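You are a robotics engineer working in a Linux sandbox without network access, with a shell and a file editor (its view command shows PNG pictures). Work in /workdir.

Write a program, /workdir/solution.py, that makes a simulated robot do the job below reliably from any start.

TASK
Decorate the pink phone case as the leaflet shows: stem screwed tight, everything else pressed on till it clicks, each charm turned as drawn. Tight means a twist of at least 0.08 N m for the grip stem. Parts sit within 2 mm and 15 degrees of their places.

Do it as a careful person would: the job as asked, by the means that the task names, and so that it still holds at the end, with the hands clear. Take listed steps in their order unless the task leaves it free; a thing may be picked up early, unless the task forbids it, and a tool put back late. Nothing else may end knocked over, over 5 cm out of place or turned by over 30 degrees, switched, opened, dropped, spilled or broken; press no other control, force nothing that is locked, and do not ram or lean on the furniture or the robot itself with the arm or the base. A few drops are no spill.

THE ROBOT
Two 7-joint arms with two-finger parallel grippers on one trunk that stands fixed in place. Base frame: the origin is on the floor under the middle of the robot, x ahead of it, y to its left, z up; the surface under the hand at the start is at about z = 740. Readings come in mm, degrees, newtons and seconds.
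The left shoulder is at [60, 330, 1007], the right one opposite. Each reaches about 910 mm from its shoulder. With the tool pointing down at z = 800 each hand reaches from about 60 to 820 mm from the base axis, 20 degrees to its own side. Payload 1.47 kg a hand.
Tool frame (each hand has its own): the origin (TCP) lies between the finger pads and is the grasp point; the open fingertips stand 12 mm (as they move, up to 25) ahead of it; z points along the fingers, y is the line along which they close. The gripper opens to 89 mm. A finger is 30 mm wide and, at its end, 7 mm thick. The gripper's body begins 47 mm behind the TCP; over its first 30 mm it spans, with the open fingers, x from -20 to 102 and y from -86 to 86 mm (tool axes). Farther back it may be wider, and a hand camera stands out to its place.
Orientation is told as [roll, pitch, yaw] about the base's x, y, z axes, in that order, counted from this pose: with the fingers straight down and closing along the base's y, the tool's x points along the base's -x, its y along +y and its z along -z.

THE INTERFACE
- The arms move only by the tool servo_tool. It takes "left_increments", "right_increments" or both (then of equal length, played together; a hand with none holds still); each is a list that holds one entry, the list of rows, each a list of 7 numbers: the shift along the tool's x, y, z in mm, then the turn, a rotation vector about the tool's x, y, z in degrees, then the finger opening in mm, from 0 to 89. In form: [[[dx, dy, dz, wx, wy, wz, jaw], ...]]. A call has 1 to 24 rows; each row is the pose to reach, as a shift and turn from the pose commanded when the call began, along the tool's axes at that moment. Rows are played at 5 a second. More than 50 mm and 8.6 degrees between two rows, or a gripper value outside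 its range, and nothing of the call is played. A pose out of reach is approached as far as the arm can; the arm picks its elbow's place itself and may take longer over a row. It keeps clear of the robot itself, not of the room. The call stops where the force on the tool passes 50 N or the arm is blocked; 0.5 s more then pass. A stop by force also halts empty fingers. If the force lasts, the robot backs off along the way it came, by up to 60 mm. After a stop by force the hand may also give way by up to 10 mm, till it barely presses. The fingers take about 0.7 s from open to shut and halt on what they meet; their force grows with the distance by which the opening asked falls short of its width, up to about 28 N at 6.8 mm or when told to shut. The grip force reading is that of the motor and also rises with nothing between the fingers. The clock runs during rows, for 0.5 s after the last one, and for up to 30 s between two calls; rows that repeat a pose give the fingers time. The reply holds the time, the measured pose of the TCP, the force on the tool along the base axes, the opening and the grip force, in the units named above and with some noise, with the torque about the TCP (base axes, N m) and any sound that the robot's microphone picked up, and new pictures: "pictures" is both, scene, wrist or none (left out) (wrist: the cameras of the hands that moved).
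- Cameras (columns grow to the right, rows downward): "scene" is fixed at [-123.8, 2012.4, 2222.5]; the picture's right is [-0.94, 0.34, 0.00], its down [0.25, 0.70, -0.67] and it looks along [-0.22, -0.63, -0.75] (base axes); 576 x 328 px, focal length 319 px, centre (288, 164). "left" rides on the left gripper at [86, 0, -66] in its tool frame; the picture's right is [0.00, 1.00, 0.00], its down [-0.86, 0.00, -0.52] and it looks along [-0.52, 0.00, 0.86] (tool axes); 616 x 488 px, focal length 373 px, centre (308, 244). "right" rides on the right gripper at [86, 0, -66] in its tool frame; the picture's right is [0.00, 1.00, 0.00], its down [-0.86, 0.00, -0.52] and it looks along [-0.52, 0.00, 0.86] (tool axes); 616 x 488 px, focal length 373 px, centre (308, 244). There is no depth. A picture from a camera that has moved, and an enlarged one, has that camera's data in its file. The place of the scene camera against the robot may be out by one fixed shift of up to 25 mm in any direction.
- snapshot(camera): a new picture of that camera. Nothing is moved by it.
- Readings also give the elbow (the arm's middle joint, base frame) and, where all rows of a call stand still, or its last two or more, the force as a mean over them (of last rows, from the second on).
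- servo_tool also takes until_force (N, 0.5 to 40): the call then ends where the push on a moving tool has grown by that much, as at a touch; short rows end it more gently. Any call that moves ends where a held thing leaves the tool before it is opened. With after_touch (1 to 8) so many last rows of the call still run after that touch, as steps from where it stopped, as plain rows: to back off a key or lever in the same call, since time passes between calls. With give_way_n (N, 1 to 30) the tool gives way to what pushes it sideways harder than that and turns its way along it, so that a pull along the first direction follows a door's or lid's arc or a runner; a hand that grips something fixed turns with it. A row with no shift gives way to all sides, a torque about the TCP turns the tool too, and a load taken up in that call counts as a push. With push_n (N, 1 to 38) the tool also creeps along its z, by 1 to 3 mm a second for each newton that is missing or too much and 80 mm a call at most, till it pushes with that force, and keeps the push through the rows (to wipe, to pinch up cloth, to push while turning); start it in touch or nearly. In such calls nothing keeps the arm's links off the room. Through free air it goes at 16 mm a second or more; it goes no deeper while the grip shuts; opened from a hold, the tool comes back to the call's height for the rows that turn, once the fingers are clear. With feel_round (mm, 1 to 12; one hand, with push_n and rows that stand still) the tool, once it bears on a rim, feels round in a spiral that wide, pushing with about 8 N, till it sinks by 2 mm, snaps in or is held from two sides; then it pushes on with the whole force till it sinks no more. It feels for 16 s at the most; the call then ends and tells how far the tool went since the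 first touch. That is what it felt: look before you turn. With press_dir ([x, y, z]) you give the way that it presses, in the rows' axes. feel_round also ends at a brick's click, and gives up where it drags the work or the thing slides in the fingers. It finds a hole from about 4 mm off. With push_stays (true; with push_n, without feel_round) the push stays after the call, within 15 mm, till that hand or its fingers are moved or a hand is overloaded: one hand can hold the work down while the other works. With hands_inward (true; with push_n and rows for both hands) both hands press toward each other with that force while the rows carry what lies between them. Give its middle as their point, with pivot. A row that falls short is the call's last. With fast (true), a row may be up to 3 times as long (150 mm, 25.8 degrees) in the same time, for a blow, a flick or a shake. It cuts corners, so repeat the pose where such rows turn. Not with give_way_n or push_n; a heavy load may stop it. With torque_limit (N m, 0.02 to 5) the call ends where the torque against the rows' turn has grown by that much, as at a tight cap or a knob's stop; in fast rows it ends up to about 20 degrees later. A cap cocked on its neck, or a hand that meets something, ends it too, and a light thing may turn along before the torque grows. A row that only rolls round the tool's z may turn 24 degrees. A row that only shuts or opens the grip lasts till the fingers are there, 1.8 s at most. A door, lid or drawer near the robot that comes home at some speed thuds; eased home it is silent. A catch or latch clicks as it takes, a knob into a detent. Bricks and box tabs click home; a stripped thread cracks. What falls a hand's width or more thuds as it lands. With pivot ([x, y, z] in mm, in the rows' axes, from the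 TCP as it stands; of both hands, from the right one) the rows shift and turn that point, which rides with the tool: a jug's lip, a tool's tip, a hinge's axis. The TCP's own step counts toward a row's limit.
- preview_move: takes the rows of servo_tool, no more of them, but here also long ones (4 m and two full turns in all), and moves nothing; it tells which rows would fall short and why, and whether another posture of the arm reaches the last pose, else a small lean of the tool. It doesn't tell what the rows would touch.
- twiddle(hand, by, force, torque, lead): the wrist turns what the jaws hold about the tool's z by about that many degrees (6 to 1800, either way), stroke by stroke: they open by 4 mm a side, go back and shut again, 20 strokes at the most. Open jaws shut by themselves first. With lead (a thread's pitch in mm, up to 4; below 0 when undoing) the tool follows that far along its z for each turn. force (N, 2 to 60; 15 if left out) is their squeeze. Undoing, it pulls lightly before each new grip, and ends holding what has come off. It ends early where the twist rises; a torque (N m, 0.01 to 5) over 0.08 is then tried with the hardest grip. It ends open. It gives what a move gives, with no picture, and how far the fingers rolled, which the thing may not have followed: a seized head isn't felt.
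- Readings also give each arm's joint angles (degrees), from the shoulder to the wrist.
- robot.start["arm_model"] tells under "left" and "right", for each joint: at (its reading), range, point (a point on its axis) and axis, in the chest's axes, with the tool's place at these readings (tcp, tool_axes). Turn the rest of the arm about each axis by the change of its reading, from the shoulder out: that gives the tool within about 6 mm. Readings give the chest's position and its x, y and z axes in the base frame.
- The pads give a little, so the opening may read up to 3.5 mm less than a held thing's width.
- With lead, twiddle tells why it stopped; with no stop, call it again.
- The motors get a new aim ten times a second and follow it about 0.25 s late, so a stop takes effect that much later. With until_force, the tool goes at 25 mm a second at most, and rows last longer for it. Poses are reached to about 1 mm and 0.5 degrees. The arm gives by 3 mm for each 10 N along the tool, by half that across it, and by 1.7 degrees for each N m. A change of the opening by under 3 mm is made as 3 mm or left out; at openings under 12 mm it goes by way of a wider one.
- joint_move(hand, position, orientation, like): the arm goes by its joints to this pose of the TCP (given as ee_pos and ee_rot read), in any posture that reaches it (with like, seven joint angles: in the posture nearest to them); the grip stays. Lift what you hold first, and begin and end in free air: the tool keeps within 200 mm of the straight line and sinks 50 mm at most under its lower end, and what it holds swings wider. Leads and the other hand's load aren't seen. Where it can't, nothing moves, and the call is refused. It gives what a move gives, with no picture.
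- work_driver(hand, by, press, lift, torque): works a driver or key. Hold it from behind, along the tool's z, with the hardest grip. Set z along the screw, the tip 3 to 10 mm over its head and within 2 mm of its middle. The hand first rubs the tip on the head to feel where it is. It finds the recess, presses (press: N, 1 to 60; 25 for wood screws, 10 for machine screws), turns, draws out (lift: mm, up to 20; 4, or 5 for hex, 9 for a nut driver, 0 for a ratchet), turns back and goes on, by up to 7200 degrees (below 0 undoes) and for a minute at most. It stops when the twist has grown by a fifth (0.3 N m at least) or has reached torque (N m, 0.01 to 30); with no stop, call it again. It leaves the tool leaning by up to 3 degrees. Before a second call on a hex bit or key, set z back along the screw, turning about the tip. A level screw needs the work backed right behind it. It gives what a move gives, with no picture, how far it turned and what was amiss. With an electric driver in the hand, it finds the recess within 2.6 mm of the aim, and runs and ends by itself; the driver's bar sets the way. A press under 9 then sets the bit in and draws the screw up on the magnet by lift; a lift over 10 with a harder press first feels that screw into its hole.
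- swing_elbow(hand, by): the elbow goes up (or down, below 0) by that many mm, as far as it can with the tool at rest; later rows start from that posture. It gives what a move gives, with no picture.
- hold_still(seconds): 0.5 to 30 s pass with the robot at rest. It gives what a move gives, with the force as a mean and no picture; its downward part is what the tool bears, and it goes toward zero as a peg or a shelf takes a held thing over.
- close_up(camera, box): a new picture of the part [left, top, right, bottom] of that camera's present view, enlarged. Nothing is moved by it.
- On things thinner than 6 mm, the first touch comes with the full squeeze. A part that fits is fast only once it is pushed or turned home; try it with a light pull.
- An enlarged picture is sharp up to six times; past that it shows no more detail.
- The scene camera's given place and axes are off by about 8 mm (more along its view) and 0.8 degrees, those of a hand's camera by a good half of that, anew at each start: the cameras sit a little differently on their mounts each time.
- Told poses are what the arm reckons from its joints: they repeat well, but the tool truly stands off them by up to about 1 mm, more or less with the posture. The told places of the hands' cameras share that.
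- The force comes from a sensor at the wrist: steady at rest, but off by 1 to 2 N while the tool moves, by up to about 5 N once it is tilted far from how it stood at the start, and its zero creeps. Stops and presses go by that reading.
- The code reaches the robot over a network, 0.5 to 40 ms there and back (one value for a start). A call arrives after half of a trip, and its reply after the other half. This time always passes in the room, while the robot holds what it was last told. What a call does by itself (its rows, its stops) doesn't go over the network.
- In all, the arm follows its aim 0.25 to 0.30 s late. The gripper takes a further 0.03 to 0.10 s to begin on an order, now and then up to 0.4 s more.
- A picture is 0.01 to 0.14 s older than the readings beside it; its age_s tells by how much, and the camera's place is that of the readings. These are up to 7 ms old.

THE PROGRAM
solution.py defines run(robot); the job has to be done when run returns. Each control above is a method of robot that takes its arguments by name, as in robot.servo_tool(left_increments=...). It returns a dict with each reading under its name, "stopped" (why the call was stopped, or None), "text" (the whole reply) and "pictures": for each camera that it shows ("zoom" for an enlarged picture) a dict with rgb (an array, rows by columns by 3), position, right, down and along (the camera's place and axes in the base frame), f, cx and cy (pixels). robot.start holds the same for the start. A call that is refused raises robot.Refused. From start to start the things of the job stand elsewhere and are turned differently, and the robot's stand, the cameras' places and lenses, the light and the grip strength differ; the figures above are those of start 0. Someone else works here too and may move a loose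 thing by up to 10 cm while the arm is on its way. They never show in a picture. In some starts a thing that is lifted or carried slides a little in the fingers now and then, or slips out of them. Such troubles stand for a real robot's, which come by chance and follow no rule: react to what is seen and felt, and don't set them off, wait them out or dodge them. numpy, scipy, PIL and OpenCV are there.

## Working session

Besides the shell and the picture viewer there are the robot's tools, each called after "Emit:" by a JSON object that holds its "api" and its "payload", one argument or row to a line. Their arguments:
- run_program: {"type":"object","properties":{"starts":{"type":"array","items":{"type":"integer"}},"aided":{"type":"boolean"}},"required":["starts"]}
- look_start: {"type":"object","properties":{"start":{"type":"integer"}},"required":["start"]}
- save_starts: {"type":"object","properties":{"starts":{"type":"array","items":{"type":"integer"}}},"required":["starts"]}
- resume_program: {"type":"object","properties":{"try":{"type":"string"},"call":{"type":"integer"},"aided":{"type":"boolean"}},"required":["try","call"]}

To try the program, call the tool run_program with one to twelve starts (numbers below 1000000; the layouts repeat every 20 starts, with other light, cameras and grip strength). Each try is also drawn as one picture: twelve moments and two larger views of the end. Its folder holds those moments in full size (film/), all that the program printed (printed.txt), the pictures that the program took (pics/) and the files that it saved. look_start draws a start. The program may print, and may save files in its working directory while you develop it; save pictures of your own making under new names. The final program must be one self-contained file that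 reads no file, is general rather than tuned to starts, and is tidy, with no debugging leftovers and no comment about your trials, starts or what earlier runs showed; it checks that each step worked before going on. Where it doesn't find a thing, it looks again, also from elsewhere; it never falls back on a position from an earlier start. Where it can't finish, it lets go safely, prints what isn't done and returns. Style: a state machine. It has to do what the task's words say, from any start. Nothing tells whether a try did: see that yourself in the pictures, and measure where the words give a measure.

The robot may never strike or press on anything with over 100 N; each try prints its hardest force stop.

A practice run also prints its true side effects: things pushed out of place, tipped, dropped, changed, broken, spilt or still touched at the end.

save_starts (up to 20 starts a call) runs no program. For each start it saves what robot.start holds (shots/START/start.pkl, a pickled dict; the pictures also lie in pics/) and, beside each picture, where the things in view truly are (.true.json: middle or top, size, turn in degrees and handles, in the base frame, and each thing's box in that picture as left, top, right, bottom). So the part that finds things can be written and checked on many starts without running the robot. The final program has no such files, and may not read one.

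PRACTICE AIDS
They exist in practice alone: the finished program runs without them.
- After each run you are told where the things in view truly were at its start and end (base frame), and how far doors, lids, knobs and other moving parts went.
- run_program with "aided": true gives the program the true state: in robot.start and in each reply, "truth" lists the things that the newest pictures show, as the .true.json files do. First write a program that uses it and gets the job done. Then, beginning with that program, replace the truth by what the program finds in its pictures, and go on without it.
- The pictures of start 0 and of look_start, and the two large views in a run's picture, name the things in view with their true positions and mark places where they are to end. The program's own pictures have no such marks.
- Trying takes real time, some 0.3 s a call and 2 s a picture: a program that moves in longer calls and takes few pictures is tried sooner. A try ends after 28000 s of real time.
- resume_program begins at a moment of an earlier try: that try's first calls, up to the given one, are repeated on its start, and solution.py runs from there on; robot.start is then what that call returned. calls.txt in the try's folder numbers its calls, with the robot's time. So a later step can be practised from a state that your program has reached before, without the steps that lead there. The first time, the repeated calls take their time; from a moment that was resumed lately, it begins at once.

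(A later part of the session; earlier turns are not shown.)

Emit:
{"api": "run_program", "payload": {
  "starts": [1000,1001,1002,1003,1004,1005,1006,1007,1008,1009],
  "aided": false
}}

```text
start 1000: the program ran to its end; ended at 577 s after 373 calls; force stops 0; side effects: none; picture: runs/054_start1000/film.png
truly, at the start (base frame, mm): star charm middle [499.0, 120.0, 754.0], turned -70.0 degrees; round charm middle [548.0, 120.0, 754.0], turned -90.0 degrees; triangle charm middle [525.0, -231.0, 754.0], turned -115.0 degrees; square charm middle [448.0, 120.0, 754.0], turned -60.0 degrees; heart charm middle [460.0, -225.0, 758.0], turned -121.0 degrees; diamond charm middle [548.0, -180.0, 754.0], turned -120.0 degrees; hexagon charm middle [553.0, 157.0, 758.0], turned -30.0 degrees; camera guard middle [676.0, 164.0, 744.0], turned -61.0 degrees; grip stem middle [448.0, -180.0, 759.0], turned -90.0 degrees; grip disc middle [419.0, -109.0, 745.0], turned -169.0 degrees; oval charm middle [473.0, 170.0, 754.0], turned -65.0 degrees; charm case middle [488.0, -30.0, 762.0], turned -90.0 degrees; pentagon charm middle [499.0, -180.0, 754.0], turned -65.0 degrees; small purple plug middle [507.0, 441.0, 744.0], turned -90.0 degrees; purple lead middle [388.0, 465.0, 742.0]
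truly, at the end (base frame, mm): round charm middle [521.0, -51.0, 771.0], turned -108.0 degrees; triangle charm middle [457.0, -5.0, 771.0], turned -90.0 degrees; square charm middle [454.0, -55.0, 771.0], turned -90.0 degrees; heart charm middle [436.0, -30.0, 771.0], turned -90.0 degrees; hexagon charm middle [418.0, -55.0, 771.0], turned -30.0 degrees; camera guard middle [534.0, -11.0, 770.0], turned -90.0 degrees; grip stem middle [483.0, -30.0, 776.0], turned 107.0 degrees; grip disc middle [483.0, -30.0, 787.0], turned -168.0 degrees; purple lead middle [388.0, 465.0, 742.0]; pocket power bank middle [623.0, 495.0, 771.0], turned -90.0 degrees; pocket power bank middle [623.0, 550.0, 771.0], turned -90.0 degrees; pocket power bank middle [623.0, 605.0, 771.0], turned -90.0 degrees
The case is decorated.

start 1001: the program ran to its end; ended at 642 s after 406 calls; force stops 0; side effects: none; picture: runs/054_start1001/film.png
truly, at the start (base frame, mm): star charm middle [549.0, 220.0, 754.0], turned -70.0 degrees; round charm middle [609.0, 277.0, 758.0], turned 142.0 degrees; triangle charm middle [575.0, -131.0, 754.0], turned -115.0 degrees; square charm middle [498.0, 220.0, 754.0], turned -60.0 degrees; heart charm middle [523.0, -130.0, 754.0], turned -50.0 degrees; diamond charm middle [612.0, -124.0, 758.0], turned 3.0 degrees; hexagon charm middle [573.0, 270.0, 754.0], turned -75.0 degrees; camera guard middle [436.0, -44.0, 744.0], turned 133.0 degrees; grip stem middle [498.0, -80.0, 759.0], turned -90.0 degrees; grip disc middle [566.0, -199.0, 745.0], turned -154.0 degrees; oval charm middle [523.0, 270.0, 754.0], turned -65.0 degrees; charm case middle [538.0, 70.0, 762.0], turned -90.0 degrees; pentagon charm middle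 [549.0, -80.0, 754.0], turned -65.0 degrees
truly, at the end (base frame, mm): round charm middle [571.0, 49.0, 771.0], turned 118.0 degrees; triangle charm middle [507.0, 95.0, 771.0], turned -89.0 degrees; square charm middle [504.0, 45.0, 771.0], turned -90.0 degrees; heart charm middle [486.0, 70.0, 771.0], turned -89.0 degrees; diamond charm middle [468.0, 95.0, 771.0], turned 90.0 degrees; hexagon charm middle [468.0, 45.0, 771.0], turned -90.0 degrees; camera guard middle [584.0, 89.0, 770.0], turned 90.0 degrees; grip stem middle [533.0, 70.0, 776.0], turned 105.0 degrees; grip disc middle [533.0, 70.0, 787.0], turned -130.0 degrees; purple lead middle [438.0, 565.0, 742.0]
The case is decorated.

start 1002: the program ran to its end; ended at 615 s after 386 calls; force stops 0; side effects: none; picture: runs/054_start1002/film.png
truly, at the start (base frame, mm): star charm middle [499.0, 220.0, 754.0], turned -70.0 degrees; round charm middle [547.0, 280.0, 758.0], turned 122.0 degrees; triangle charm middle [525.0, -131.0, 754.0], turned -115.0 degrees; square charm middle [448.0, 220.0, 754.0], turned -60.0 degrees; heart charm middle [473.0, -132.0, 757.0], turned 25.0 degrees; diamond charm middle [548.0, -80.0, 754.0], turned -120.0 degrees; hexagon charm middle [509.0, 256.0, 758.0], turned 88.0 degrees; camera guard middle [360.0, -24.0, 744.0], turned 128.0 degrees; grip stem middle [448.0, -80.0, 759.0], turned -90.0 degrees; grip disc middle [322.0, 81.0, 745.0], turned 176.0 degrees; oval charm middle [473.0, 270.0, 754.0], turned -65.0 degrees; pentagon charm middle [499.0, -80.0, 754.0], turned -65.0 degrees; charm case middle [488.0, 70.0, 762.0], turned -90.0 degrees; leaflet middle [749.0, -31.0, 873.0], turned -104.0 degrees; small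 purple plug middle [507.0, 541.0, 744.0], turned -90.0 degrees
truly, at the end (base frame, mm): star charm middle [555.0, 49.0, 771.0], turned -90.0 degrees; round charm middle [522.0, 49.0, 771.0], turned 82.0 degrees; triangle charm middle [457.0, 95.0, 771.0], turned -89.0 degrees; square charm middle [455.0, 45.0, 771.0], turned -90.0 degrees; heart charm middle [436.0, 70.0, 771.0], turned -89.0 degrees; diamond charm middle [418.0, 95.0, 771.0], turned -91.0 degrees; hexagon charm middle [419.0, 45.0, 771.0], turned -30.0 degrees; camera guard middle [534.0, 89.0, 770.0], turned 90.0 degrees; grip stem middle [484.0, 70.0, 776.0], turned 109.0 degrees; grip disc middle [484.0, 70.0, 787.0], turned -172.0 degrees; purple lead middle [388.0, 565.0, 742.0]; pocket power bank middle [623.0, 595.0, 771.0], turned -90.0 degrees; charm case middle [488.0, 70.0, 762.0], turned -90.0 degrees; pentagon charm middle [499.0, -80.0, 754.0], turned -65.0 degrees
The case is decorated.

start 1003: the program ran to its end; ended at 657 s after 423 calls; force stops 0; side effects: none; picture: runs/054_start1003/film.png
truly, at the start (base frame, mm): star charm middle [449.0, 270.0, 754.0], turned -70.0 degrees; round charm middle [498.0, 270.0, 754.0], turned -90.0 degrees; triangle charm middle [495.0, -72.0, 758.0], turned 120.0 degrees; square charm middle [407.0, 274.0, 758.0], turned -105.0 degrees; heart charm middle [423.0, -80.0, 754.0], turned -50.0 degrees; diamond charm middle [498.0, -30.0, 754.0], turned -120.0 degrees; hexagon charm middle [473.0, 320.0, 754.0], turned -75.0 degrees; camera guard middle [271.0, -56.0, 744.0], turned 11.0 degrees; grip stem middle [398.0, -30.0, 759.0], turned -90.0 degrees; grip disc middle [269.0, 124.0, 745.0],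 turned 12.0 degrees; pentagon charm middle [449.0, -30.0, 754.0], turned -65.0 degrees; oval charm middle [423.0, 320.0, 754.0], turned -65.0 degrees; charm case middle [438.0, 120.0, 762.0], turned -90.0 degrees; leaflet middle [700.0, 157.0, 873.0], turned -72.0 degrees
truly, at the end (base frame, mm): star charm middle [504.0, 99.0, 771.0], turned -162.0 degrees; round charm middle [471.0, 100.0, 771.0], turned -114.0 degrees; triangle charm middle [403.0, 148.0, 771.0], turned 31.0 degrees; square charm middle [404.0, 96.0, 771.0], turned -90.0 degrees; heart charm middle [386.0, 121.0, 771.0], turned -90.0 degrees; diamond charm middle [368.0, 146.0, 771.0], turned -91.0 degrees; hexagon charm middle [368.0, 96.0, 771.0], turned -150.0 degrees; camera guard middle [484.0, 140.0, 770.0], turned 90.0 degrees; grip stem middle [433.0, 121.0, 776.0], turned 107.0 degrees; grip disc middle [433.0, 121.0, 787.0], turned 27.0 degrees; charm case middle [437.0, 121.0, 762.0], turned -90.0 degrees; pocket power bank middle [573.0, 645.0, 771.0], turned -90.0 degrees
guard: stopped in row 13 (left hand): the held thing left the tool; the commanded pose is now the measured one
The case is decorated.

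start 1004: the program ran to its end; ended at 616 s after 385 calls; force stops 0; side effects: none; picture: runs/054_start1004/film.png
truly, at the start (base frame, mm): star charm middle [639.0, 265.0, 758.0], turned -80.0 degrees; round charm middle [698.0, 270.0, 754.0], turned -90.0 degrees; triangle charm middle [675.0, -81.0, 754.0], turned -115.0 degrees; square charm middle [598.0, 270.0, 754.0], turned -60.0 degrees; heart charm middle [623.0, -80.0, 754.0], turned -50.0 degrees; diamond charm middle [698.0, -30.0, 754.0], turned -120.0 degrees; hexagon charm middle [673.0, 320.0, 754.0], turned -75.0 degrees; camera guard middle [594.0, 409.0, 744.0], turned -2.0 degrees; grip stem middle [598.0, -30.0, 759.0], turned -90.0 degrees; grip disc middle [475.0, -169.0, 745.0], turned 162.0 degrees; pentagon charm middle [649.0, -30.0, 754.0], turned -65.0 degrees; charm case middle [638.0, 120.0, 762.0], turned -90.0 degrees; oval charm middle [623.0, 320.0, 754.0], turned -65.0 degrees
truly, at the end (base frame, mm): star charm middle [704.0, 99.0, 771.0], turned -162.0 degrees; round charm middle [671.0, 99.0, 771.0], turned -105.0 degrees; triangle charm middle [607.0, 145.0, 771.0], turned -90.0 degrees; square charm middle [604.0, 95.0, 771.0], turned -90.0 degrees; heart charm middle [586.0, 120.0, 771.0], turned -91.0 degrees; diamond charm middle [568.0, 145.0, 771.0], turned -91.0 degrees; hexagon charm middle [568.0, 95.0, 771.0], turned -90.0 degrees; camera guard middle [684.0, 139.0, 770.0], turned -90.0 degrees; grip stem middle [633.0, 120.0, 776.0], turned 108.0 degrees; grip disc middle [633.0, 120.0, 787.0], turned -166.0 degrees
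The case is decorated.

start 1005: the program ran to its end; ended at 599 s after 383 calls; force stops 0; side effects: none; picture: runs/054_start1005/film.png
truly, at the start (base frame, mm): star charm middle [499.0, 220.0, 754.0], turned -70.0 degrees; round charm middle [537.0, 221.0, 758.0], turned 44.0 degrees; triangle charm middle [525.0, -131.0, 754.0], turned -115.0 degrees; square charm middle [457.0, 237.0, 758.0], turned 69.0 degrees; heart charm middle [470.0, -119.0, 758.0], turned -76.0 degrees; diamond charm middle [548.0, -80.0, 754.0], turned -120.0 degrees; hexagon charm middle [532.0, 259.0, 758.0], turned 5.0 degrees; camera guard middle [629.0, 263.0, 744.0], turned 121.0 degrees; grip stem middle [448.0, -80.0, 759.0], turned -90.0 degrees; grip disc middle [462.0, -13.0, 745.0], turned 1.0 degrees; pentagon charm middle [499.0, -80.0, 754.0], turned -65.0 degrees; oval charm middle [473.0, 270.0, 754.0], turned -65.0 degrees; charm case middle [488.0, 70.0, 762.0], turned -90.0 degrees; leaflet middle [760.0, -3.0, 873.0], turned -91.0 degrees
truly, at the end (base frame, mm): star charm middle [554.0, 50.0, 771.0], turned -18.0 degrees; round charm middle [521.0, 49.0, 771.0], turned 46.0 degrees; triangle charm middle [457.0, 95.0, 771.0], turned -89.0 degrees; square charm middle [454.0, 45.0, 771.0], turned 90.0 degrees; heart charm middle [436.0, 70.0, 771.0], turned -90.0 degrees; diamond charm middle [418.0, 95.0, 771.0], turned -91.0 degrees; hexagon charm middle [418.0, 45.0, 771.0], turned -30.0 degrees; camera guard middle [534.0, 89.0, 770.0], turned 90.0 degrees; grip stem middle [483.0, 70.0, 776.0], turned 106.0 degrees; grip disc middle [483.0, 70.0, 787.0], turned 9.0 degrees; oval charm middle [473.0, 270.0, 754.0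], turned -65.0 degrees; purple lead middle [388.0, 565.0, 742.0]; pocket power bank middle [623.0, 595.0, 771.0], turned -90.0 degrees; charm case middle [487.0, 70.0, 762.0], turned -90.0 degrees
The case is decorated.

start 1006: the program ran to its end; ended at 665 s after 401 calls; force stops 0; side effects: none; picture: runs/054_start1006/film.png
truly, at the start (base frame, mm): star charm middle [599.0, 170.0, 754.0], turned -70.0 degrees; round charm middle [648.0, 170.0, 754.0], turned -90.0 degrees; triangle charm middle [659.0, -172.0, 758.0], turned 107.0 degrees; square charm middle [563.0, 172.0, 758.0], turned 175.0 degrees; heart charm middle [573.0, -180.0, 754.0], turned -50.0 degrees; diamond charm middle [648.0, -130.0, 754.0], turned -120.0 degrees; hexagon charm middle [623.0, 220.0, 754.0], turned -75.0 degrees; camera guard middle [394.0, -12.0, 744.0], turned -10.0 degrees; grip stem middle [548.0, -130.0, 759.0], turned -90.0 degrees; grip disc middle [632.0, -61.0, 745.0], turned -88.0 degrees; oval charm middle [573.0, 220.0, 754.0], turned -65.0 degrees; pentagon charm middle [599.0, -130.0, 754.0], turned -65.0 degrees; charm case middle [588.0, 20.0, 762.0], turned -90.0 degrees
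truly, at the end (base frame, mm): star charm middle [654.0, -3.0, 771.0], turned -163.0 degrees; round charm middle [621.0, -2.0, 771.0], turned -104.0 degrees; triangle charm middle [553.0, 47.0, 771.0], turned 30.0 degrees; square charm middle [554.0, -5.0, 771.0], turned 179.0 degrees; heart charm middle [536.0, 20.0, 771.0], turned -90.0 degrees; hexagon charm middle [518.0, -5.0, 771.0], turned -90.0 degrees; camera guard middle [635.0, 38.0, 770.0], turned -91.0 degrees; grip stem middle [583.0, 20.0, 776.0], turned 103.0 degrees; grip disc middle [583.0, 20.0, 787.0], turned -77.0 degrees; purple lead middle [488.0, 515.0, 742.0]; large purple plug middle [608.0, 539.0, 744.0], turned -90.0 degrees
guard: it is no longer where it was
The case is decorated.

start 1007: the program ran to its end; ended at 584 s after 388 calls; force stops 0; side effects: none; picture: runs/054_start1007/film.png
truly, at the start (base frame, mm): star charm middle [505.0, 232.0, 758.0], turned 107.0 degrees; round charm middle [548.0, 220.0, 754.0], turned -90.0 degrees; triangle charm middle [509.0, -125.0, 758.0], turned 12.0 degrees; square charm middle [448.0, 220.0, 754.0], turned -60.0 degrees; heart charm middle [473.0, -130.0, 754.0], turned -50.0 degrees; diamond charm middle [548.0, -80.0, 754.0], turned -120.0 degrees; hexagon charm middle [523.0, 270.0, 754.0], turned -75.0 degrees; camera guard middle [338.0, 57.0, 744.0], turned -76.0 degrees; grip stem middle [448.0, -80.0, 759.0], turned -90.0 degrees; grip disc middle [341.0, -66.0, 745.0], turned -142.0 degrees; oval charm middle [473.0, 270.0, 754.0], turned -65.0 degrees; charm case middle [488.0, 70.0, 762.0], turned -90.0 degrees; pentagon charm middle [499.0, -80.0, 754.0], turned -65.0 degrees; leaflet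 middle [720.0, 151.0, 873.0], turned -95.0 degrees
truly, at the end (base frame, mm): star charm middle [552.0, 50.0, 771.0], turned 54.0 degrees; round charm middle [521.0, 50.0, 771.0], turned -135.0 degrees; triangle charm middle [453.0, 98.0, 771.0], turned 29.0 degrees; square charm middle [454.0, 46.0, 771.0], turned -90.0 degrees; heart charm middle [436.0, 71.0, 771.0], turned -90.0 degrees; diamond charm middle [418.0, 96.0, 771.0], turned -91.0 degrees; hexagon charm middle [418.0, 46.0, 771.0], turned -90.0 degrees; camera guard middle [534.0, 90.0, 770.0], turned -90.0 degrees; grip stem middle [483.0, 71.0, 776.0], turned 109.0 degrees; grip disc middle [483.0, 71.0, 787.0], turned -121.0 degrees; pocket power bank middle [623.0, 595.0, 771.0], turned -90.0 degrees; charm case middle [487.0, 71.0, 762.0], turned -90.0 degrees; pentagon charm middle [499.0, -80.0, 754.0], turned -65.0 degrees
The case is decorated.

start 1008: the program ran to its end; ended at 595 s after 381 calls; force stops 0; side effects: none; picture: runs/054_start1008/film.png
truly, at the start (base frame, mm): star charm middle [492.0, 178.0, 758.0], turned 19.0 degrees; round charm middle [557.0, 208.0, 758.0], turned 164.0 degrees; triangle charm middle [550.0, -172.0, 758.0], turned -30.0 degrees; square charm middle [448.0, 170.0, 754.0], turned -60.0 degrees; heart charm middle [473.0, -180.0, 754.0], turned -50.0 degrees; diamond charm middle [548.0, -130.0, 754.0], turned -120.0 degrees; hexagon charm middle [523.0, 220.0, 754.0], turned -75.0 degrees; camera guard middle [612.0, 120.0, 744.0], turned 138.0 degrees; grip stem middle [451.0, -117.0, 763.0], turned 0.0 degrees; grip disc middle [636.0, -135.0, 745.0], turned -26.0 degrees; pentagon charm middle [499.0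, -130.0, 754.0], turned -65.0 degrees; oval charm middle [473.0, 220.0, 754.0], turned -65.0 degrees; charm case middle [488.0, 20.0, 762.0], turned -90.0 degrees
truly, at the end (base frame, mm): star charm middle [554.0, 1.0, 771.0], turned -18.0 degrees; round charm middle [522.0, 0.0, 771.0], turned 103.0 degrees; triangle charm middle [457.0, 46.0, 771.0], turned -90.0 degrees; square charm middle [455.0, -4.0, 771.0], turned -90.0 degrees; heart charm middle [436.0, 21.0, 771.0], turned -90.0 degrees; hexagon charm middle [419.0, -4.0, 771.0], turned -90.0 degrees; camera guard middle [535.0, 40.0, 770.0], turned -90.0 degrees; grip stem middle [484.0, 21.0, 776.0], turned -167.0 degrees; grip disc middle [484.0, 21.0, 787.0], turned -7.0 degrees; purple lead middle [388.0, 515.0, 742.0]; pocket power bank middle [623.0, 545.0, 771.0], turned -90.0 degrees; pocket power bank middle [623.0, 600.0, 771.0], turned -90.0 degrees
The case is decorated.

start 1009: the program ran to its end; ended at 617 s after 385 calls; force stops 0; side effects: none; picture: runs/054_start1009/film.png
truly, at the start (base frame, mm): star charm middle [599.0, 120.0, 754.0], turned -70.0 degrees; round charm middle [648.0, 120.0, 754.0], turned -90.0 degrees; triangle charm middle [624.0, -220.0, 758.0], turned -13.0 degrees; square charm middle [537.0, 182.0, 758.0], turned -149.0 degrees; heart charm middle [573.0, -230.0, 754.0], turned -50.0 degrees; diamond charm middle [648.0, -180.0, 754.0], turned -120.0 degrees; hexagon charm middle [651.0, 160.0, 758.0], turned -18.0 degrees; camera guard middle [538.0, 271.0, 744.0], turned -126.0 degrees; grip stem middle [548.0, -180.0, 759.0], turned -90.0 degrees; grip disc middle [646.0, -316.0, 745.0], turned -9.0 degrees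; pentagon charm middle [599.0, -180.0, 754.0], turned -65.0 degrees; oval charm middle [573.0, 170.0, 754.0], turned -65.0 degrees; charm case middle [588.0, -30.0, 762.0], turned -90.0 degrees
truly, at the end (base frame, mm): star charm middle [654.0, -51.0, 771.0], turned -90.0 degrees; round charm middle [621.0, -51.0, 771.0], turned -103.0 degrees; triangle charm middle [553.0, -3.0, 771.0], turned 30.0 degrees; square charm middle [554.0, -55.0, 771.0], turned -90.0 degrees; heart charm middle [536.0, -30.0, 771.0], turned -90.0 degrees; diamond charm middle [518.0, -5.0, 771.0], turned -90.0 degrees; hexagon charm middle [518.0, -55.0, 771.0], turned -30.0 degrees; camera guard middle [634.0, -11.0, 770.0], turned -89.0 degrees; grip stem middle [583.0, -30.0, 776.0], turned 106.0 degrees; grip disc middle [583.0, -30.0, 787.0], turned 14.0 degrees; purple lead middle [488.0, 465.0, 742.0]; pentagon charm middle [599.0, -180.0, 754.0], turned -65.0 degrees
The case is decorated.
```

View /workdir/runs/054_start1000/film.png

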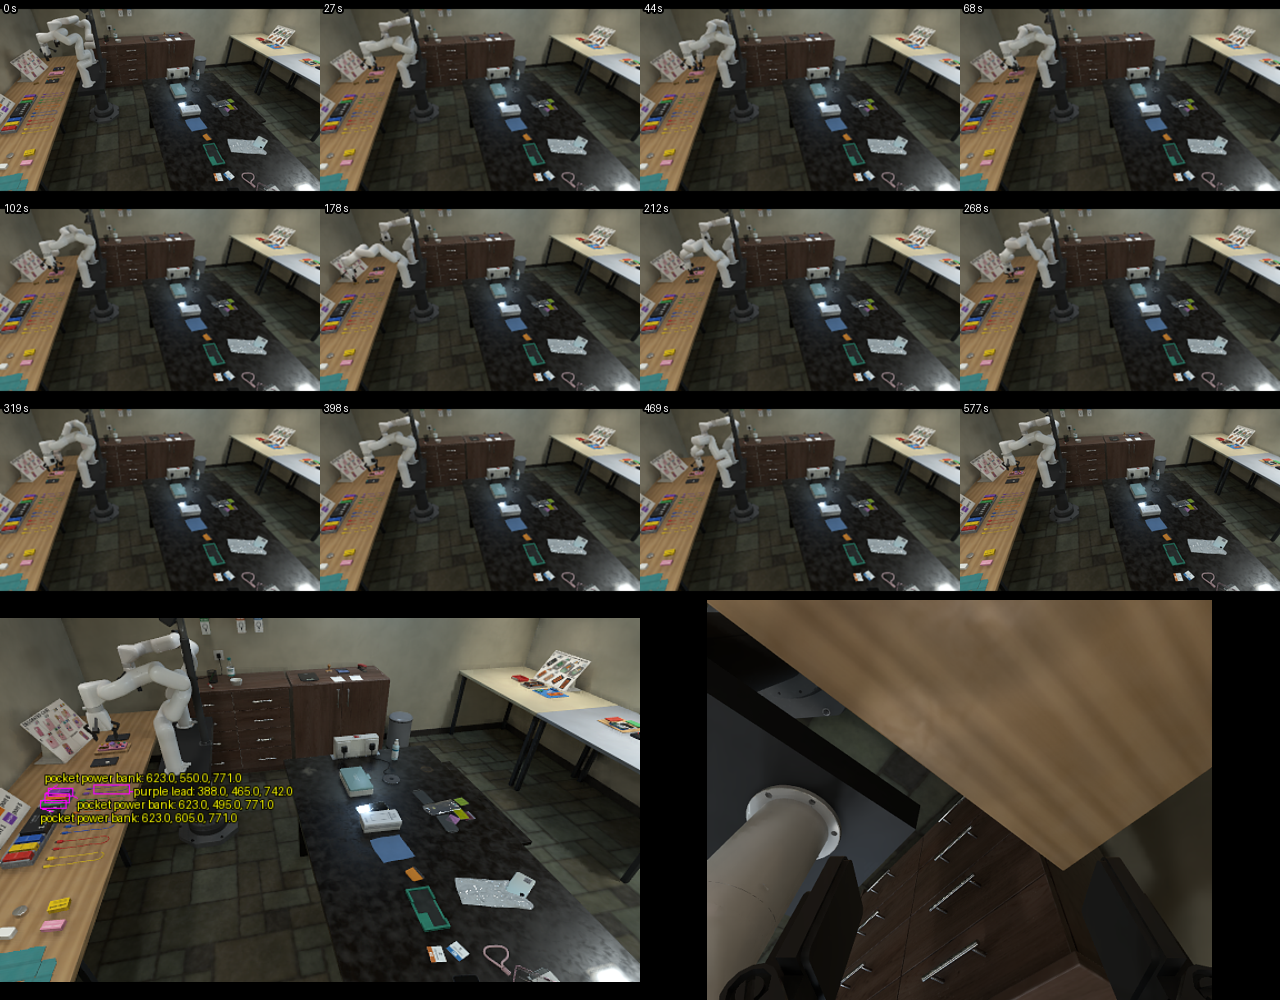

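```bash
cd /workdir && ls runs/054_start1000 runs/054_start1000/film && ls runs/054_start1000/pics | tail -12 && cat dev/m.py && tail -5 runs/054_start1000/calls.txt | cut -c1-300
```

```text
runs/054_start1000:
calls.txt
film
film.png
pics
printed.txt
solution.py

runs/054_start1000/film:
00_0s.png
01_27s.png
02_44s.png
03_68s.png
04_102s.png
05_178s.png
06_212s.png
07_268s.png
08_319s.png
09_398s.png
10_469s.png
11_577s.png
391_zoom.json
391_zoom.png
392_zoom.json
392_zoom.png
398_zoom.json
398_zoom.png
399_zoom.json
399_zoom.png
408_right.json
408_right.png
409_zoom.json
409_zoom.png
import sys,cv2,numpy as np
cols=int(sys.argv[1]); ims=[]
for f in sys.argv[2:]:
    im=cv2.imread(f); n=max(1,round(im.shape[1]/im.shape[0]/1.26)); w=im.shape[1]//n
    ims+=[cv2.resize(im[:,k*w:(k+1)*w],(400,317),interpolation=cv2.INTER_AREA) for k in range(n)]
while len(ims)%cols: ims.append(ims[0]*0)
cv2.imwrite('/workdir/tmp/a.png',np.vstack([np.hstack(ims[i:i+cols]) for i in range(0,len(ims),cols)]))
369 572.4 s servo_tool
370 572.4 s snapshot
371 572.5 s close_up
372 576.0 s servo_tool
373 577.0 s joint_move
```

```bash
cd /workdir && cat > dev/last.py <<'E'
import sys,glob,cv2,json,numpy as np,re
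CASE={0:(488,-30),1:(538,70),2:(488,70),3:(438,120),4:(638,120),5:(488,70),6:(588,20),7:(488,70),8:(488,20),9:(588,-30),10:(538,20),11:(488,20),12:(538,-30),13:(488,-30),14:(538,70),15:(538,-30),16:(588,20),17:(538,-30),18:(638,-30),19:(638,70)}
ims=[]
for d in sorted(glob.glob(f'/workdir/runs/{sys.argv[1]}_start*')):
    s=int(d.split('start')[-1])
    f=sorted(glob.glob(d+'/pics/*_left.png')+glob.glob(d+'/pics/*_right.png'),key=lambda p:int(p.split('/')[-1].split('_')[0]))[-1]
    im=cv2.imread(f); im=cv2.resize(im,(493,390),interpolation=cv2.INTER_AREA)
    cv2.putText(im,str(s),(5,20),0,0.7,(0,255,255),2); ims.append(im)
while len(ims)%3: ims.append(ims[0]*0)
cv2.imwrite('/workdir/tmp/a.png',np.vstack([np.hstack(ims[i:i+3]) for i in range(0,len(ims),3)]))
E
python dev/last.py 054; cat runs/054_start1000/pics/408_right.json | head -c 600
```

```text
{"position": [481.1, 54.6, 914.0], "right": [1.0, 0.0058, -0.002], "down": [0.006, -0.8551, 0.5184], "along": [0.0013, -0.5184, -0.8551], "f": 372.6, "cx": 308.0, "cy": 244.0, "age_s": 0.02}
```

View /workdir/tmp/a.png

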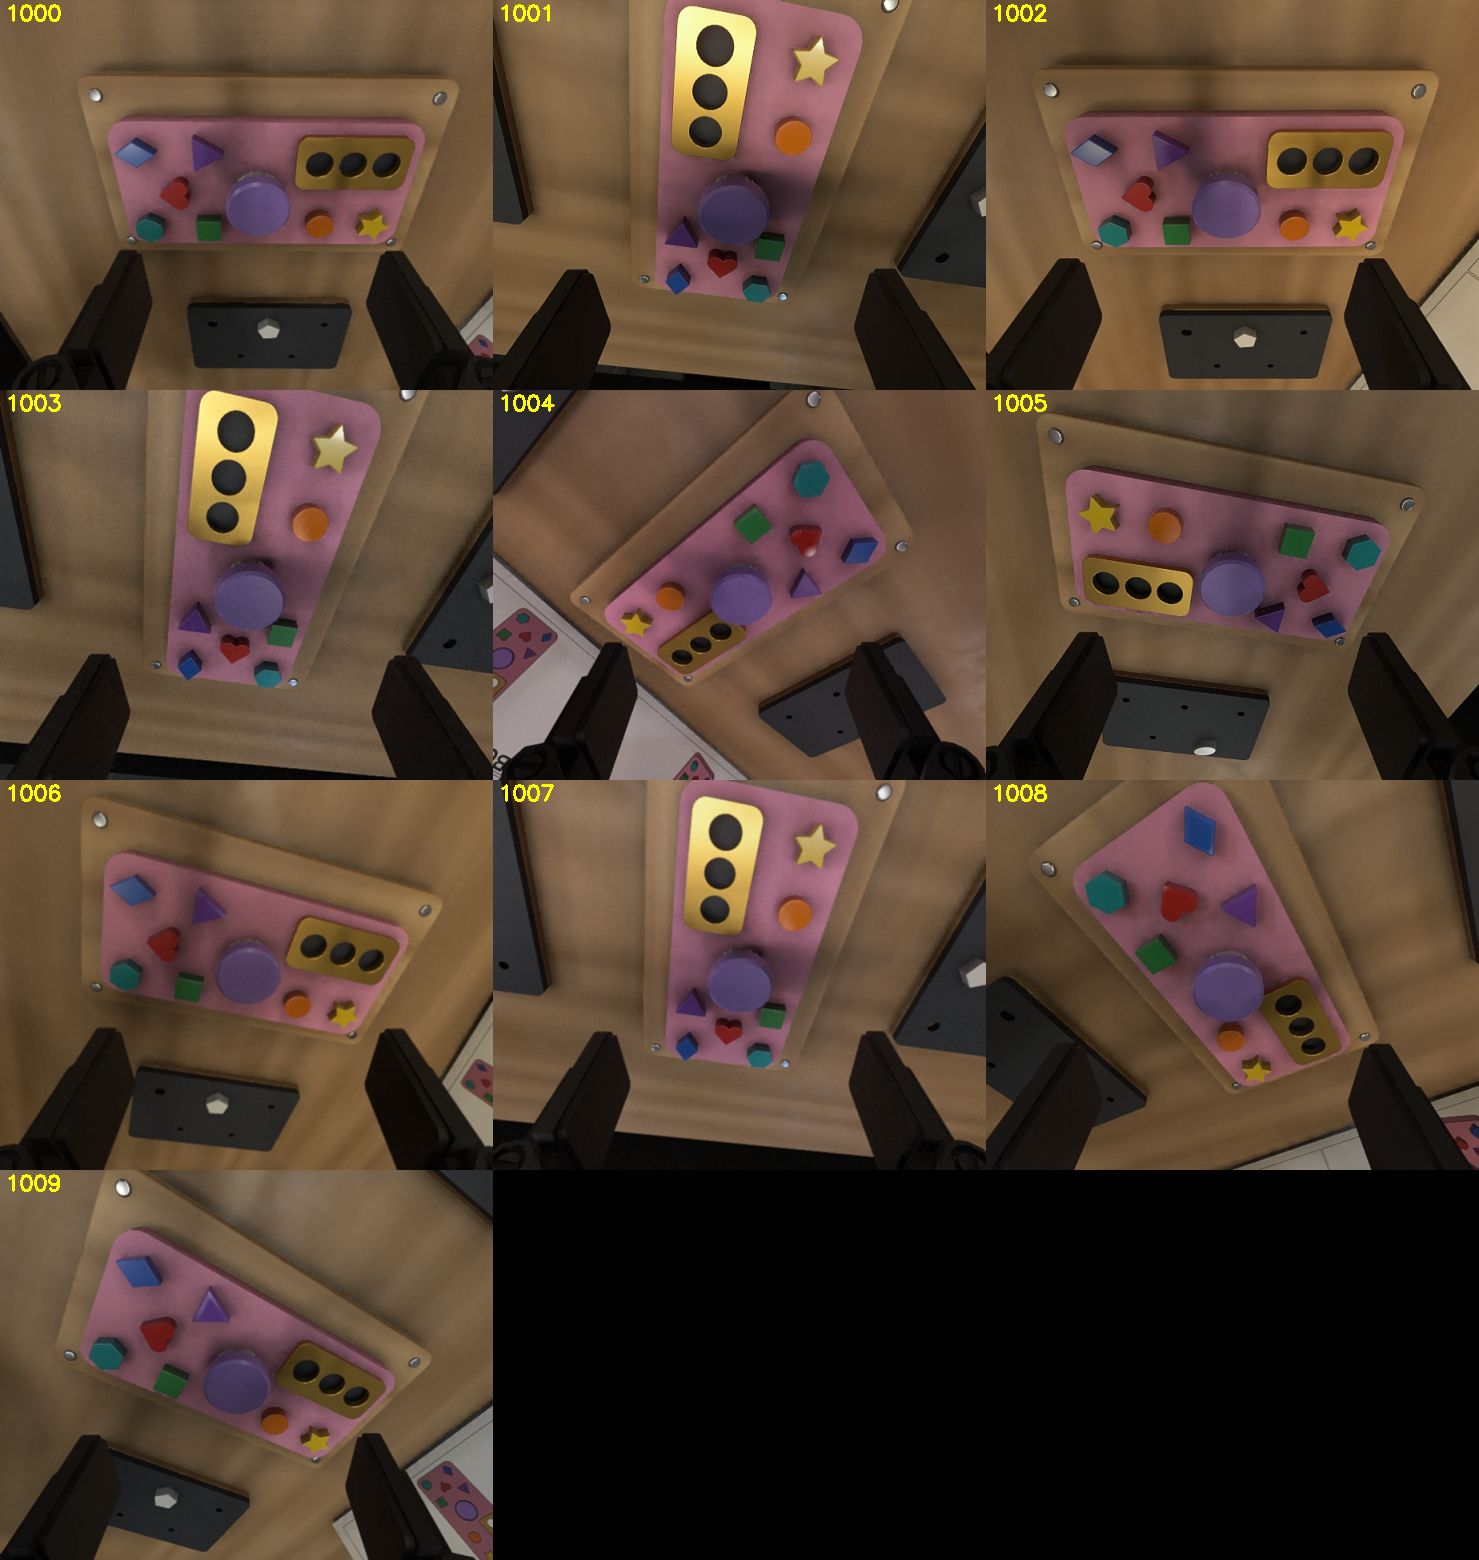

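Emit:
{"api": "run_program", "payload": {
  "starts": [1010,1011,1012,1013,1014,1015,1016,1017,1018,1019],
  "aided": false
}}

```text
start 1010: the program ran to its end; ended at 600 s after 392 calls; force stops 0; side effects: none; picture: runs/055_start1010/film.png
truly, at the start (base frame, mm): star charm middle [538.0, 159.0, 758.0], turned -159.0 degrees; round charm middle [598.0, 170.0, 754.0], turned -90.0 degrees; triangle charm middle [575.0, -181.0, 754.0], turned -115.0 degrees; square charm middle [498.0, 170.0, 754.0], turned -60.0 degrees; heart charm middle [523.0, -180.0, 754.0], turned -50.0 degrees; diamond charm middle [598.0, -130.0, 754.0], turned -120.0 degrees; hexagon charm middle [573.0, 220.0, 754.0], turned -75.0 degrees; camera guard middle [411.0, 117.0, 744.0], turned -108.0 degrees; grip stem middle [498.0, -130.0, 759.0], turned -90.0 degrees; grip disc middle [360.0, 25.0, 745.0], turned 60.0 degrees; pentagon charm middle [549.0, -130.0, 754.0], turned -65.0 degrees; charm case middle [538.0, 20.0, 762.0], turned -90.0 degrees; oval charm middle [523.0, 220.0, 754.0], turned -65.0 degrees; leaflet middle [798.0, -34.0, 873.0], turned -81.0 degrees
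truly, at the end (base frame, mm): star charm middle [602.0, -2.0, 771.0], turned 125.0 degrees; round charm middle [571.0, -1.0, 771.0], turned -105.0 degrees; triangle charm middle [507.0, 45.0, 771.0], turned -90.0 degrees; square charm middle [504.0, -5.0, 771.0], turned -90.0 degrees; heart charm middle [486.0, 20.0, 771.0], turned -90.0 degrees; diamond charm middle [469.0, 46.0, 771.0], turned -91.0 degrees; hexagon charm middle [468.0, -4.0, 771.0], turned -90.0 degrees; camera guard middle [585.0, 39.0, 770.0], turned -91.0 degrees; grip stem middle [533.0, 20.0, 776.0], turned 106.0 degrees; grip disc middle [533.0, 20.0, 787.0], turned 65.0 degrees; oval charm middle [523.0, 220.0, 754.0], turned -65.0 degrees
The case is decorated.

start 1011: the program ran to its end; ended at 781 s after 482 calls; force stops 0; side effects: none; picture: runs/055_start1011/film.png
truly, at the start (base frame, mm): star charm middle [499.0, 170.0, 754.0], turned -70.0 degrees; round charm middle [548.0, 170.0, 754.0], turned -90.0 degrees; triangle charm middle [558.0, -172.0, 758.0], turned -40.0 degrees; square charm middle [443.0, 183.0, 758.0], turned -59.0 degrees; heart charm middle [492.0, -175.0, 758.0], turned -11.0 degrees; diamond charm middle [548.0, -130.0, 754.0], turned -120.0 degrees; hexagon charm middle [523.0, 220.0, 754.0], turned -75.0 degrees; camera guard middle [353.0, 76.0, 744.0], turned -111.0 degrees; grip stem middle [448.0, -130.0, 759.0], turned -90.0 degrees; grip disc middle [308.0, -40.0, 745.0], turned -132.0 degrees; oval charm middle [473.0, 220.0, 754.0], turned -65.0 degrees; charm case middle [488.0, 20.0, 762.0], turned -90.0 degrees; pentagon charm middle [499.0, -130.0, 754.0], turned -65.0 degrees; leaflet middle [739.0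, -36.0, 873.0], turned -105.0 degrees
truly, at the end (base frame, mm): star charm middle [554.0, -1.0, 771.0], turned -90.0 degrees; round charm middle [521.0, -1.0, 771.0], turned -106.0 degrees; triangle charm middle [457.0, 45.0, 771.0], turned -89.0 degrees; square charm middle [454.0, -5.0, 771.0], turned -90.0 degrees; heart charm middle [436.0, 20.0, 771.0], turned -90.0 degrees; diamond charm middle [418.0, 45.0, 771.0], turned -91.0 degrees; hexagon charm middle [418.0, -5.0, 771.0], turned -90.0 degrees; camera guard middle [534.0, 39.0, 770.0], turned -90.0 degrees; grip stem middle [483.0, 20.0, 776.0], turned 106.0 degrees; grip disc middle [483.0, 20.0, 787.0], turned -110.0 degrees; pentagon charm middle [498.0, -130.0, 754.0], turned 15.0 degrees; pocket power bank middle [623.0, 600.0, 771.0], turned -90.0 degrees
triangle: it is no longer where it was
triangle: the fingers did not close on it as planned
The case is decorated.

start 1012: the program ran to its end; ended at 679 s after 434 calls; force stops 0; side effects: none; picture: runs/055_start1012/film.png
truly, at the start (base frame, mm): star charm middle [549.0, 120.0, 754.0], turned -70.0 degrees; round charm middle [598.0, 120.0, 754.0], turned -90.0 degrees; triangle charm middle [575.0, -231.0, 754.0], turned -115.0 degrees; square charm middle [498.0, 120.0, 754.0], turned -60.0 degrees; heart charm middle [529.0, -241.0, 758.0], turned -96.0 degrees; diamond charm middle [598.0, -180.0, 754.0], turned -120.0 degrees; hexagon charm middle [573.0, 170.0, 754.0], turned -75.0 degrees; camera guard middle [648.0, 64.0, 744.0], turned 137.0 degrees; grip stem middle [498.0, -180.0, 759.0], turned -90.0 degrees; grip disc middle [408.0, 91.0, 745.0], turned -177.0 degrees; oval charm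 middle [523.0, 170.0, 754.0], turned -65.0 degrees; charm case middle [538.0, -30.0, 762.0], turned -90.0 degrees; pentagon charm middle [549.0, -180.0, 754.0], turned -65.0 degrees
truly, at the end (base frame, mm): star charm middle [604.0, -50.0, 771.0], turned -90.0 degrees; round charm middle [571.0, -50.0, 771.0], turned -104.0 degrees; triangle charm middle [507.0, -5.0, 771.0], turned -90.0 degrees; square charm middle [504.0, -55.0, 771.0], turned 180.0 degrees; heart charm middle [486.0, -30.0, 771.0], turned -90.0 degrees; diamond charm middle [468.0, -5.0, 771.0], turned -92.0 degrees; hexagon charm middle [468.0, -55.0, 771.0], turned -90.0 degrees; camera guard middle [584.0, -10.0, 770.0], turned 90.0 degrees; grip stem middle [533.0, -30.0, 776.0], turned 107.0 degrees; grip disc middle [533.0, -30.0, 787.0], turned -176.0 degrees; purple lead middle [438.0, 465.0, 742.0]; oval charm middle [523.0, 170.0, 754.0], turned -65.0 degrees; pocket power bank middle [673.0, 495.0, 771.0], turned -90.0 degrees; pocket power bank middle [673.0, 550.0, 771.0], turned -90.0 degrees
square: stopped in row 7 (left hand): the held thing left the tool; the commanded pose is now the measured one
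disc: it is no longer where it was
The case is decorated.

start 1013: the program ran to its end; ended at 603 s after 395 calls; force stops 0; side effects: none; picture: runs/055_start1013/film.png
truly, at the start (base frame, mm): star charm middle [499.0, 120.0, 754.0], turned -70.0 degrees; round charm middle [548.0, 120.0, 754.0], turned -90.0 degrees; triangle charm middle [525.0, -231.0, 754.0], turned -115.0 degrees; square charm middle [448.0, 120.0, 754.0], turned -60.0 degrees; heart charm middle [491.0, -223.0, 758.0], turned 15.0 degrees; diamond charm middle [548.0, -180.0, 754.0], turned -120.0 degrees; hexagon charm middle [523.0, 170.0, 754.0], turned -75.0 degrees; camera guard middle [324.0, 14.0, 744.0], turned 106.0 degrees; grip stem middle [448.0, -180.0, 759.0], turned -90.0 degrees; grip disc middle [411.0, -266.0, 745.0], turned -118.0 degrees; oval charm middle [473.0, 170.0, 754.0], turned -65.0 degrees; charm case middle [488.0, -30.0, 762.0], turned -90.0 degrees; pentagon charm middle [499.0, -180.0, 754.0], turned -65.0 degrees; leaflet middle [766.0, 98.0, 873.0], turned -71.0 degrees
truly, at the end (base frame, mm): star charm middle [554.0, -51.0, 771.0], turned -89.0 degrees; round charm middle [521.0, -51.0, 771.0], turned -106.0 degrees; triangle charm middle [457.0, -5.0, 771.0], turned -89.0 degrees; square charm middle [454.0, -55.0, 771.0], turned -89.0 degrees; heart charm middle [436.0, -30.0, 771.0], turned -89.0 degrees; hexagon charm middle [418.0, -55.0, 771.0], turned -90.0 degrees; camera guard middle [534.0, -11.0, 770.0], turned 90.0 degrees; grip stem middle [483.0, -30.0, 776.0], turned 108.0 degrees; grip disc middle [483.0, -30.0, 787.0], turned -94.0 degrees; purple lead middle [388.0, 465.0, 742.0]; pentagon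 charm middle [499.0, -180.0, 754.0], turned -65.0 degrees; pocket power bank middle [623.0, 495.0, 771.0], turned -90.0 degrees; pocket power bank middle [623.0, 550.0, 771.0], turned -90.0 degrees
The case is decorated.

start 1014: the program ran to its end; ended at 607 s after 391 calls; force stops 0; side effects: none; picture: runs/055_start1014/film.png
truly, at the start (base frame, mm): star charm middle [543.0, 216.0, 758.0], turned 118.0 degrees; round charm middle [607.0, 210.0, 758.0], turned -56.0 degrees; triangle charm middle [567.0, -127.0, 758.0], turned 123.0 degrees; square charm middle [498.0, 220.0, 754.0], turned -60.0 degrees; heart charm middle [523.0, -130.0, 754.0], turned -50.0 degrees; diamond charm middle [598.0, -80.0, 754.0], turned -120.0 degrees; hexagon charm middle [573.0, 270.0, 754.0], turned -75.0 degrees; camera guard middle [340.0, 173.0, 744.0], turned -168.0 degrees; grip stem middle [498.0, -80.0, 759.0], turned -90.0 degrees; grip disc middle [435.0, -161.0, 745.0], turned 8.0 degrees; oval charm middle [523.0, 270.0, 754.0], turned -65.0 degrees; charm case middle [538.0, 70.0, 762.0], turned -90.0 degrees; pentagon charm middle [549.0, -80.0, 754.0], turned -65.0 degrees
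truly, at the end (base frame, mm): star charm middle [603.0, 49.0, 771.0], turned 127.0 degrees; round charm middle [572.0, 49.0, 771.0], turned -69.0 degrees; triangle charm middle [503.0, 92.0, 771.0], turned 150.0 degrees; square charm middle [505.0, 44.0, 771.0], turned -89.0 degrees; heart charm middle [486.0, 69.0, 771.0], turned -89.0 degrees; hexagon charm middle [469.0, 44.0, 771.0], turned -90.0 degrees; camera guard middle [584.0, 89.0, 770.0], turned -89.0 degrees; grip stem middle [533.0, 70.0, 776.0], turned 105.0 degrees; grip disc middle [533.0, 70.0, 787.0], turned 23.0 degrees; purple lead middle [438.0, 565.0, 742.0]
The case is decorated.

start 1015: the program ran to its end; ended at 631 s after 402 calls; force stops 0; side effects: none; picture: runs/055_start1015/film.png
truly, at the start (base frame, mm): star charm middle [489.0, 157.0, 758.0], turned -91.0 degrees; round charm middle [598.0, 120.0, 754.0], turned -90.0 degrees; triangle charm middle [572.0, -228.0, 758.0], turned -157.0 degrees; square charm middle [498.0, 120.0, 754.0], turned -60.0 degrees; heart charm middle [523.0, -230.0, 754.0], turned -50.0 degrees; diamond charm middle [598.0, -180.0, 754.0], turned -120.0 degrees; hexagon charm middle [573.0, 170.0, 754.0], turned -75.0 degrees; camera guard middle [664.0, -102.0, 744.0], turned 7.0 degrees; grip stem middle [498.0, -180.0, 759.0], turned -90.0 degrees; grip disc middle [443.0, 58.0, 745.0], turned -98.0 degrees; oval charm middle [523.0, 170.0, 754.0], turned -65.0 degrees; pentagon charm middle [549.0, -180.0, 754.0], turned -65.0 degrees; charm case middle [538.0, -30.0, 762.0], turned -90.0 degrees; small purple plug middle [557.0, 441.0, 744.0], turned -90.0 degrees
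truly, at the end (base frame, mm): star charm middle [603.0, -50.0, 771.0], turned 54.0 degrees; round charm middle [571.0, -51.0, 771.0], turned -107.0 degrees; triangle charm middle [507.0, -5.0, 771.0], turned -89.0 degrees; square charm middle [504.0, -55.0, 771.0], turned -90.0 degrees; heart charm middle [486.0, -30.0, 771.0], turned -90.0 degrees; hexagon charm middle [468.0, -56.0, 771.0], turned -90.0 degrees; camera guard middle [584.0, -11.0, 770.0], turned 91.0 degrees; grip stem middle [533.0, -30.0, 776.0], turned 105.0 degrees; grip disc middle [533.0, -30.0, 787.0], turned -109.0 degrees; pocket power bank middle [673.0, 495.0, 771.0], turned -90.0 degrees; pocket power bank middle [673.0, 550.0, 771.0], turned -90.0 degrees
The case is decorated.

start 1016: the program ran to its end; ended at 623 s after 396 calls; force stops 0; side effects: none; picture: runs/055_start1016/film.png
truly, at the start (base frame, mm): star charm middle [599.0, 170.0, 754.0], turned -70.0 degrees; round charm middle [648.0, 170.0, 754.0], turned -90.0 degrees; triangle charm middle [625.0, -181.0, 754.0], turned -115.0 degrees; square charm middle [658.0, 233.0, 758.0], turned 164.0 degrees; heart charm middle [550.0, -190.0, 758.0], turned -117.0 degrees; diamond charm middle [648.0, -130.0, 754.0], turned -120.0 degrees; hexagon charm middle [623.0, 220.0, 754.0], turned -75.0 degrees; camera guard middle [442.0, 114.0, 744.0], turned 165.0 degrees; grip stem middle [548.0, -130.0, 759.0], turned -90.0 degrees; grip disc middle [536.0, -59.0, 745.0], turned 94.0 degrees; oval charm middle [573.0, 220.0, 754.0], turned -65.0 degrees; pentagon charm middle [599.0, -130.0, 754.0], turned -65.0 degrees; charm case middle [588.0, 20.0, 762.0], turned -90.0 degrees
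truly, at the end (base frame, mm): star charm middle [655.0, -1.0, 771.0], turned -89.0 degrees; round charm middle [622.0, -1.0, 771.0], turned -103.0 degrees; triangle charm middle [557.0, 45.0, 771.0], turned -90.0 degrees; square charm middle [555.0, -5.0, 771.0], turned 90.0 degrees; heart charm middle [536.0, 20.0, 771.0], turned -90.0 degrees; hexagon charm middle [519.0, -6.0, 771.0], turned -90.0 degrees; camera guard middle [634.0, 39.0, 770.0], turned 90.0 degrees; grip stem middle [583.0, 20.0, 776.0], turned 105.0 degrees; grip disc middle [583.0, 20.0, 787.0], turned 89.0 degrees; purple lead middle [488.0, 515.0, 742.0]
The case is decorated.

start 1017: the program ran to its end; ended at 587 s after 374 calls; force stops 0; side effects: none; picture: runs/055_start1017/film.png
truly, at the start (base frame, mm): star charm middle [549.0, 120.0, 754.0], turned -70.0 degrees; round charm middle [598.0, 120.0, 754.0], turned -90.0 degrees; triangle charm middle [600.0, -218.0, 758.0], turned -94.0 degrees; square charm middle [505.0, 128.0, 758.0], turned 148.0 degrees; heart charm middle [523.0, -230.0, 754.0], turned -50.0 degrees; diamond charm middle [598.0, -180.0, 754.0], turned -120.0 degrees; hexagon charm middle [573.0, 170.0, 754.0], turned -75.0 degrees; camera guard middle [525.0, 250.0, 744.0], turned -71.0 degrees; grip stem middle [498.0, -180.0, 759.0], turned -90.0 degrees; grip disc middle [414.0, -46.0, 745.0], turned -103.0 degrees; pentagon charm middle [549.0, -180.0, 754.0], turned -65.0 degrees; charm case middle [538.0, -30.0, 762.0], turned -90.0 degrees; oval charm middle [523.0, 170.0, 754.0], turned -65.0 degrees
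truly, at the end (base frame, mm): star charm middle [604.0, -52.0, 771.0], turned -161.0 degrees; round charm middle [571.0, -51.0, 771.0], turned -105.0 degrees; triangle charm middle [507.0, -6.0, 771.0], turned -89.0 degrees; square charm middle [504.0, -56.0, 771.0], turned 90.0 degrees; heart charm middle [486.0, -31.0, 771.0], turned -90.0 degrees; diamond charm middle [468.0, -6.0, 771.0], turned -91.0 degrees; hexagon charm middle [468.0, -56.0, 771.0], turned -89.0 degrees; camera guard middle [584.0, -11.0, 770.0], turned -90.0 degrees; grip stem middle [533.0, -31.0, 776.0], turned 108.0 degrees; grip disc middle [533.0, -31.0, 787.0], turned -114.0 degrees; purple lead middle [438.0, 465.0, 742.0]; pentagon charm middle [549.0, -180.0, 754.0], turned -65.0 degrees; pocket power bank middle [673.0, 495.0, 771.0], turned -90.0 degrees; pocket power bank middle [673.0, 550.0, 771.0], turned -90.0 degrees
The case is decorated.

start 1018: the program ran to its end; ended at 678 s after 415 calls; force stops 0; side effects: none; picture: runs/055_start1018/film.png
truly, at the start (base frame, mm): star charm middle [649.0, 120.0, 754.0], turned -70.0 degrees; round charm middle [700.0, 131.0, 758.0], turned -114.0 degrees; triangle charm middle [654.0, -220.0, 758.0], turned -176.0 degrees; square charm middle [607.0, 136.0, 758.0], turned 1.0 degrees; heart charm middle [607.0, -239.0, 758.0], turned 139.0 degrees; diamond charm middle [698.0, -180.0, 754.0], turned -120.0 degrees; hexagon charm middle [673.0, 170.0, 754.0], turned -75.0 degrees; camera guard middle [461.0, -15.0, 744.0], turned -80.0 degrees; grip stem middle [598.0, -180.0, 759.0], turned -90.0 degrees; grip disc middle [835.0, -184.0, 745.0], turned -162.0 degrees; oval charm middle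 [623.0, 170.0, 754.0], turned -65.0 degrees; charm case middle [638.0, -30.0, 762.0], turned -90.0 degrees; pentagon charm middle [649.0, -180.0, 754.0], turned -65.0 degrees
truly, at the end (base frame, mm): star charm middle [704.0, -52.0, 771.0], turned -90.0 degrees; round charm middle [671.0, -52.0, 771.0], turned -132.0 degrees; triangle charm middle [603.0, -8.0, 771.0], turned 149.0 degrees; square charm middle [604.0, -56.0, 771.0], turned 0.0 degrees; heart charm middle [586.0, -31.0, 771.0], turned -90.0 degrees; diamond charm middle [568.0, -6.0, 771.0], turned -91.0 degrees; hexagon charm middle [568.0, -56.0, 771.0], turned -90.0 degrees; camera guard middle [684.0, -12.0, 770.0], turned -90.0 degrees; grip stem middle [633.0, -31.0, 776.0], turned 102.0 degrees; grip disc middle [633.0, -31.0, 787.0], turned -146.0 degrees
The case is decorated.

start 1019: the program ran to its end; ended at 617 s after 386 calls; force stops 0; side effects: none; picture: runs/055_start1019/film.png
truly, at the start (base frame, mm): round charm middle [698.0, 220.0, 754.0], turned -90.0 degrees; triangle charm middle [675.0, -131.0, 754.0], turned -115.0 degrees; square charm middle [645.0, 229.0, 758.0], turned 27.0 degrees; heart charm middle [615.0, -123.0, 758.0], turned -108.0 degrees; diamond charm middle [709.0, -120.0, 758.0], turned -20.0 degrees; hexagon charm middle [704.0, 260.0, 758.0], turned -108.0 degrees; grip stem middle [598.0, -80.0, 759.0], turned -90.0 degrees; grip disc middle [758.0, -8.0, 745.0], turned 175.0 degrees; purple lead middle [538.0, 565.0, 742.0]; pentagon charm middle [649.0, -80.0, 754.0], turned -65.0 degrees; charm case middle [638.0, 70.0, 762.0], turned -90.0 degrees; large purple plug middle [658.0, 589.0, 744.0], turned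 -90.0 degrees; small purple plug middle [657.0, 541.0, 744.0], turned -90.0 degrees
truly, at the end (base frame, mm): star charm middle [704.0, 50.0, 771.0], turned -18.0 degrees; round charm middle [671.0, 49.0, 771.0], turned -106.0 degrees; triangle charm middle [607.0, 95.0, 771.0], turned -91.0 degrees; square charm middle [604.0, 45.0, 771.0], turned 0.0 degrees; heart charm middle [586.0, 70.0, 771.0], turned -90.0 degrees; diamond charm middle [568.0, 95.0, 771.0], turned 89.0 degrees; hexagon charm middle [568.0, 45.0, 771.0], turned -150.0 degrees; camera guard middle [684.0, 89.0, 770.0], turned 90.0 degrees; grip disc middle [633.0, 70.0, 787.0], turned 178.0 degrees; purple lead middle [538.0, 565.0, 742.0]; oval charm middle [623.0, 270.0, 754.0], turned -65.0 degrees
The case is decorated.
```

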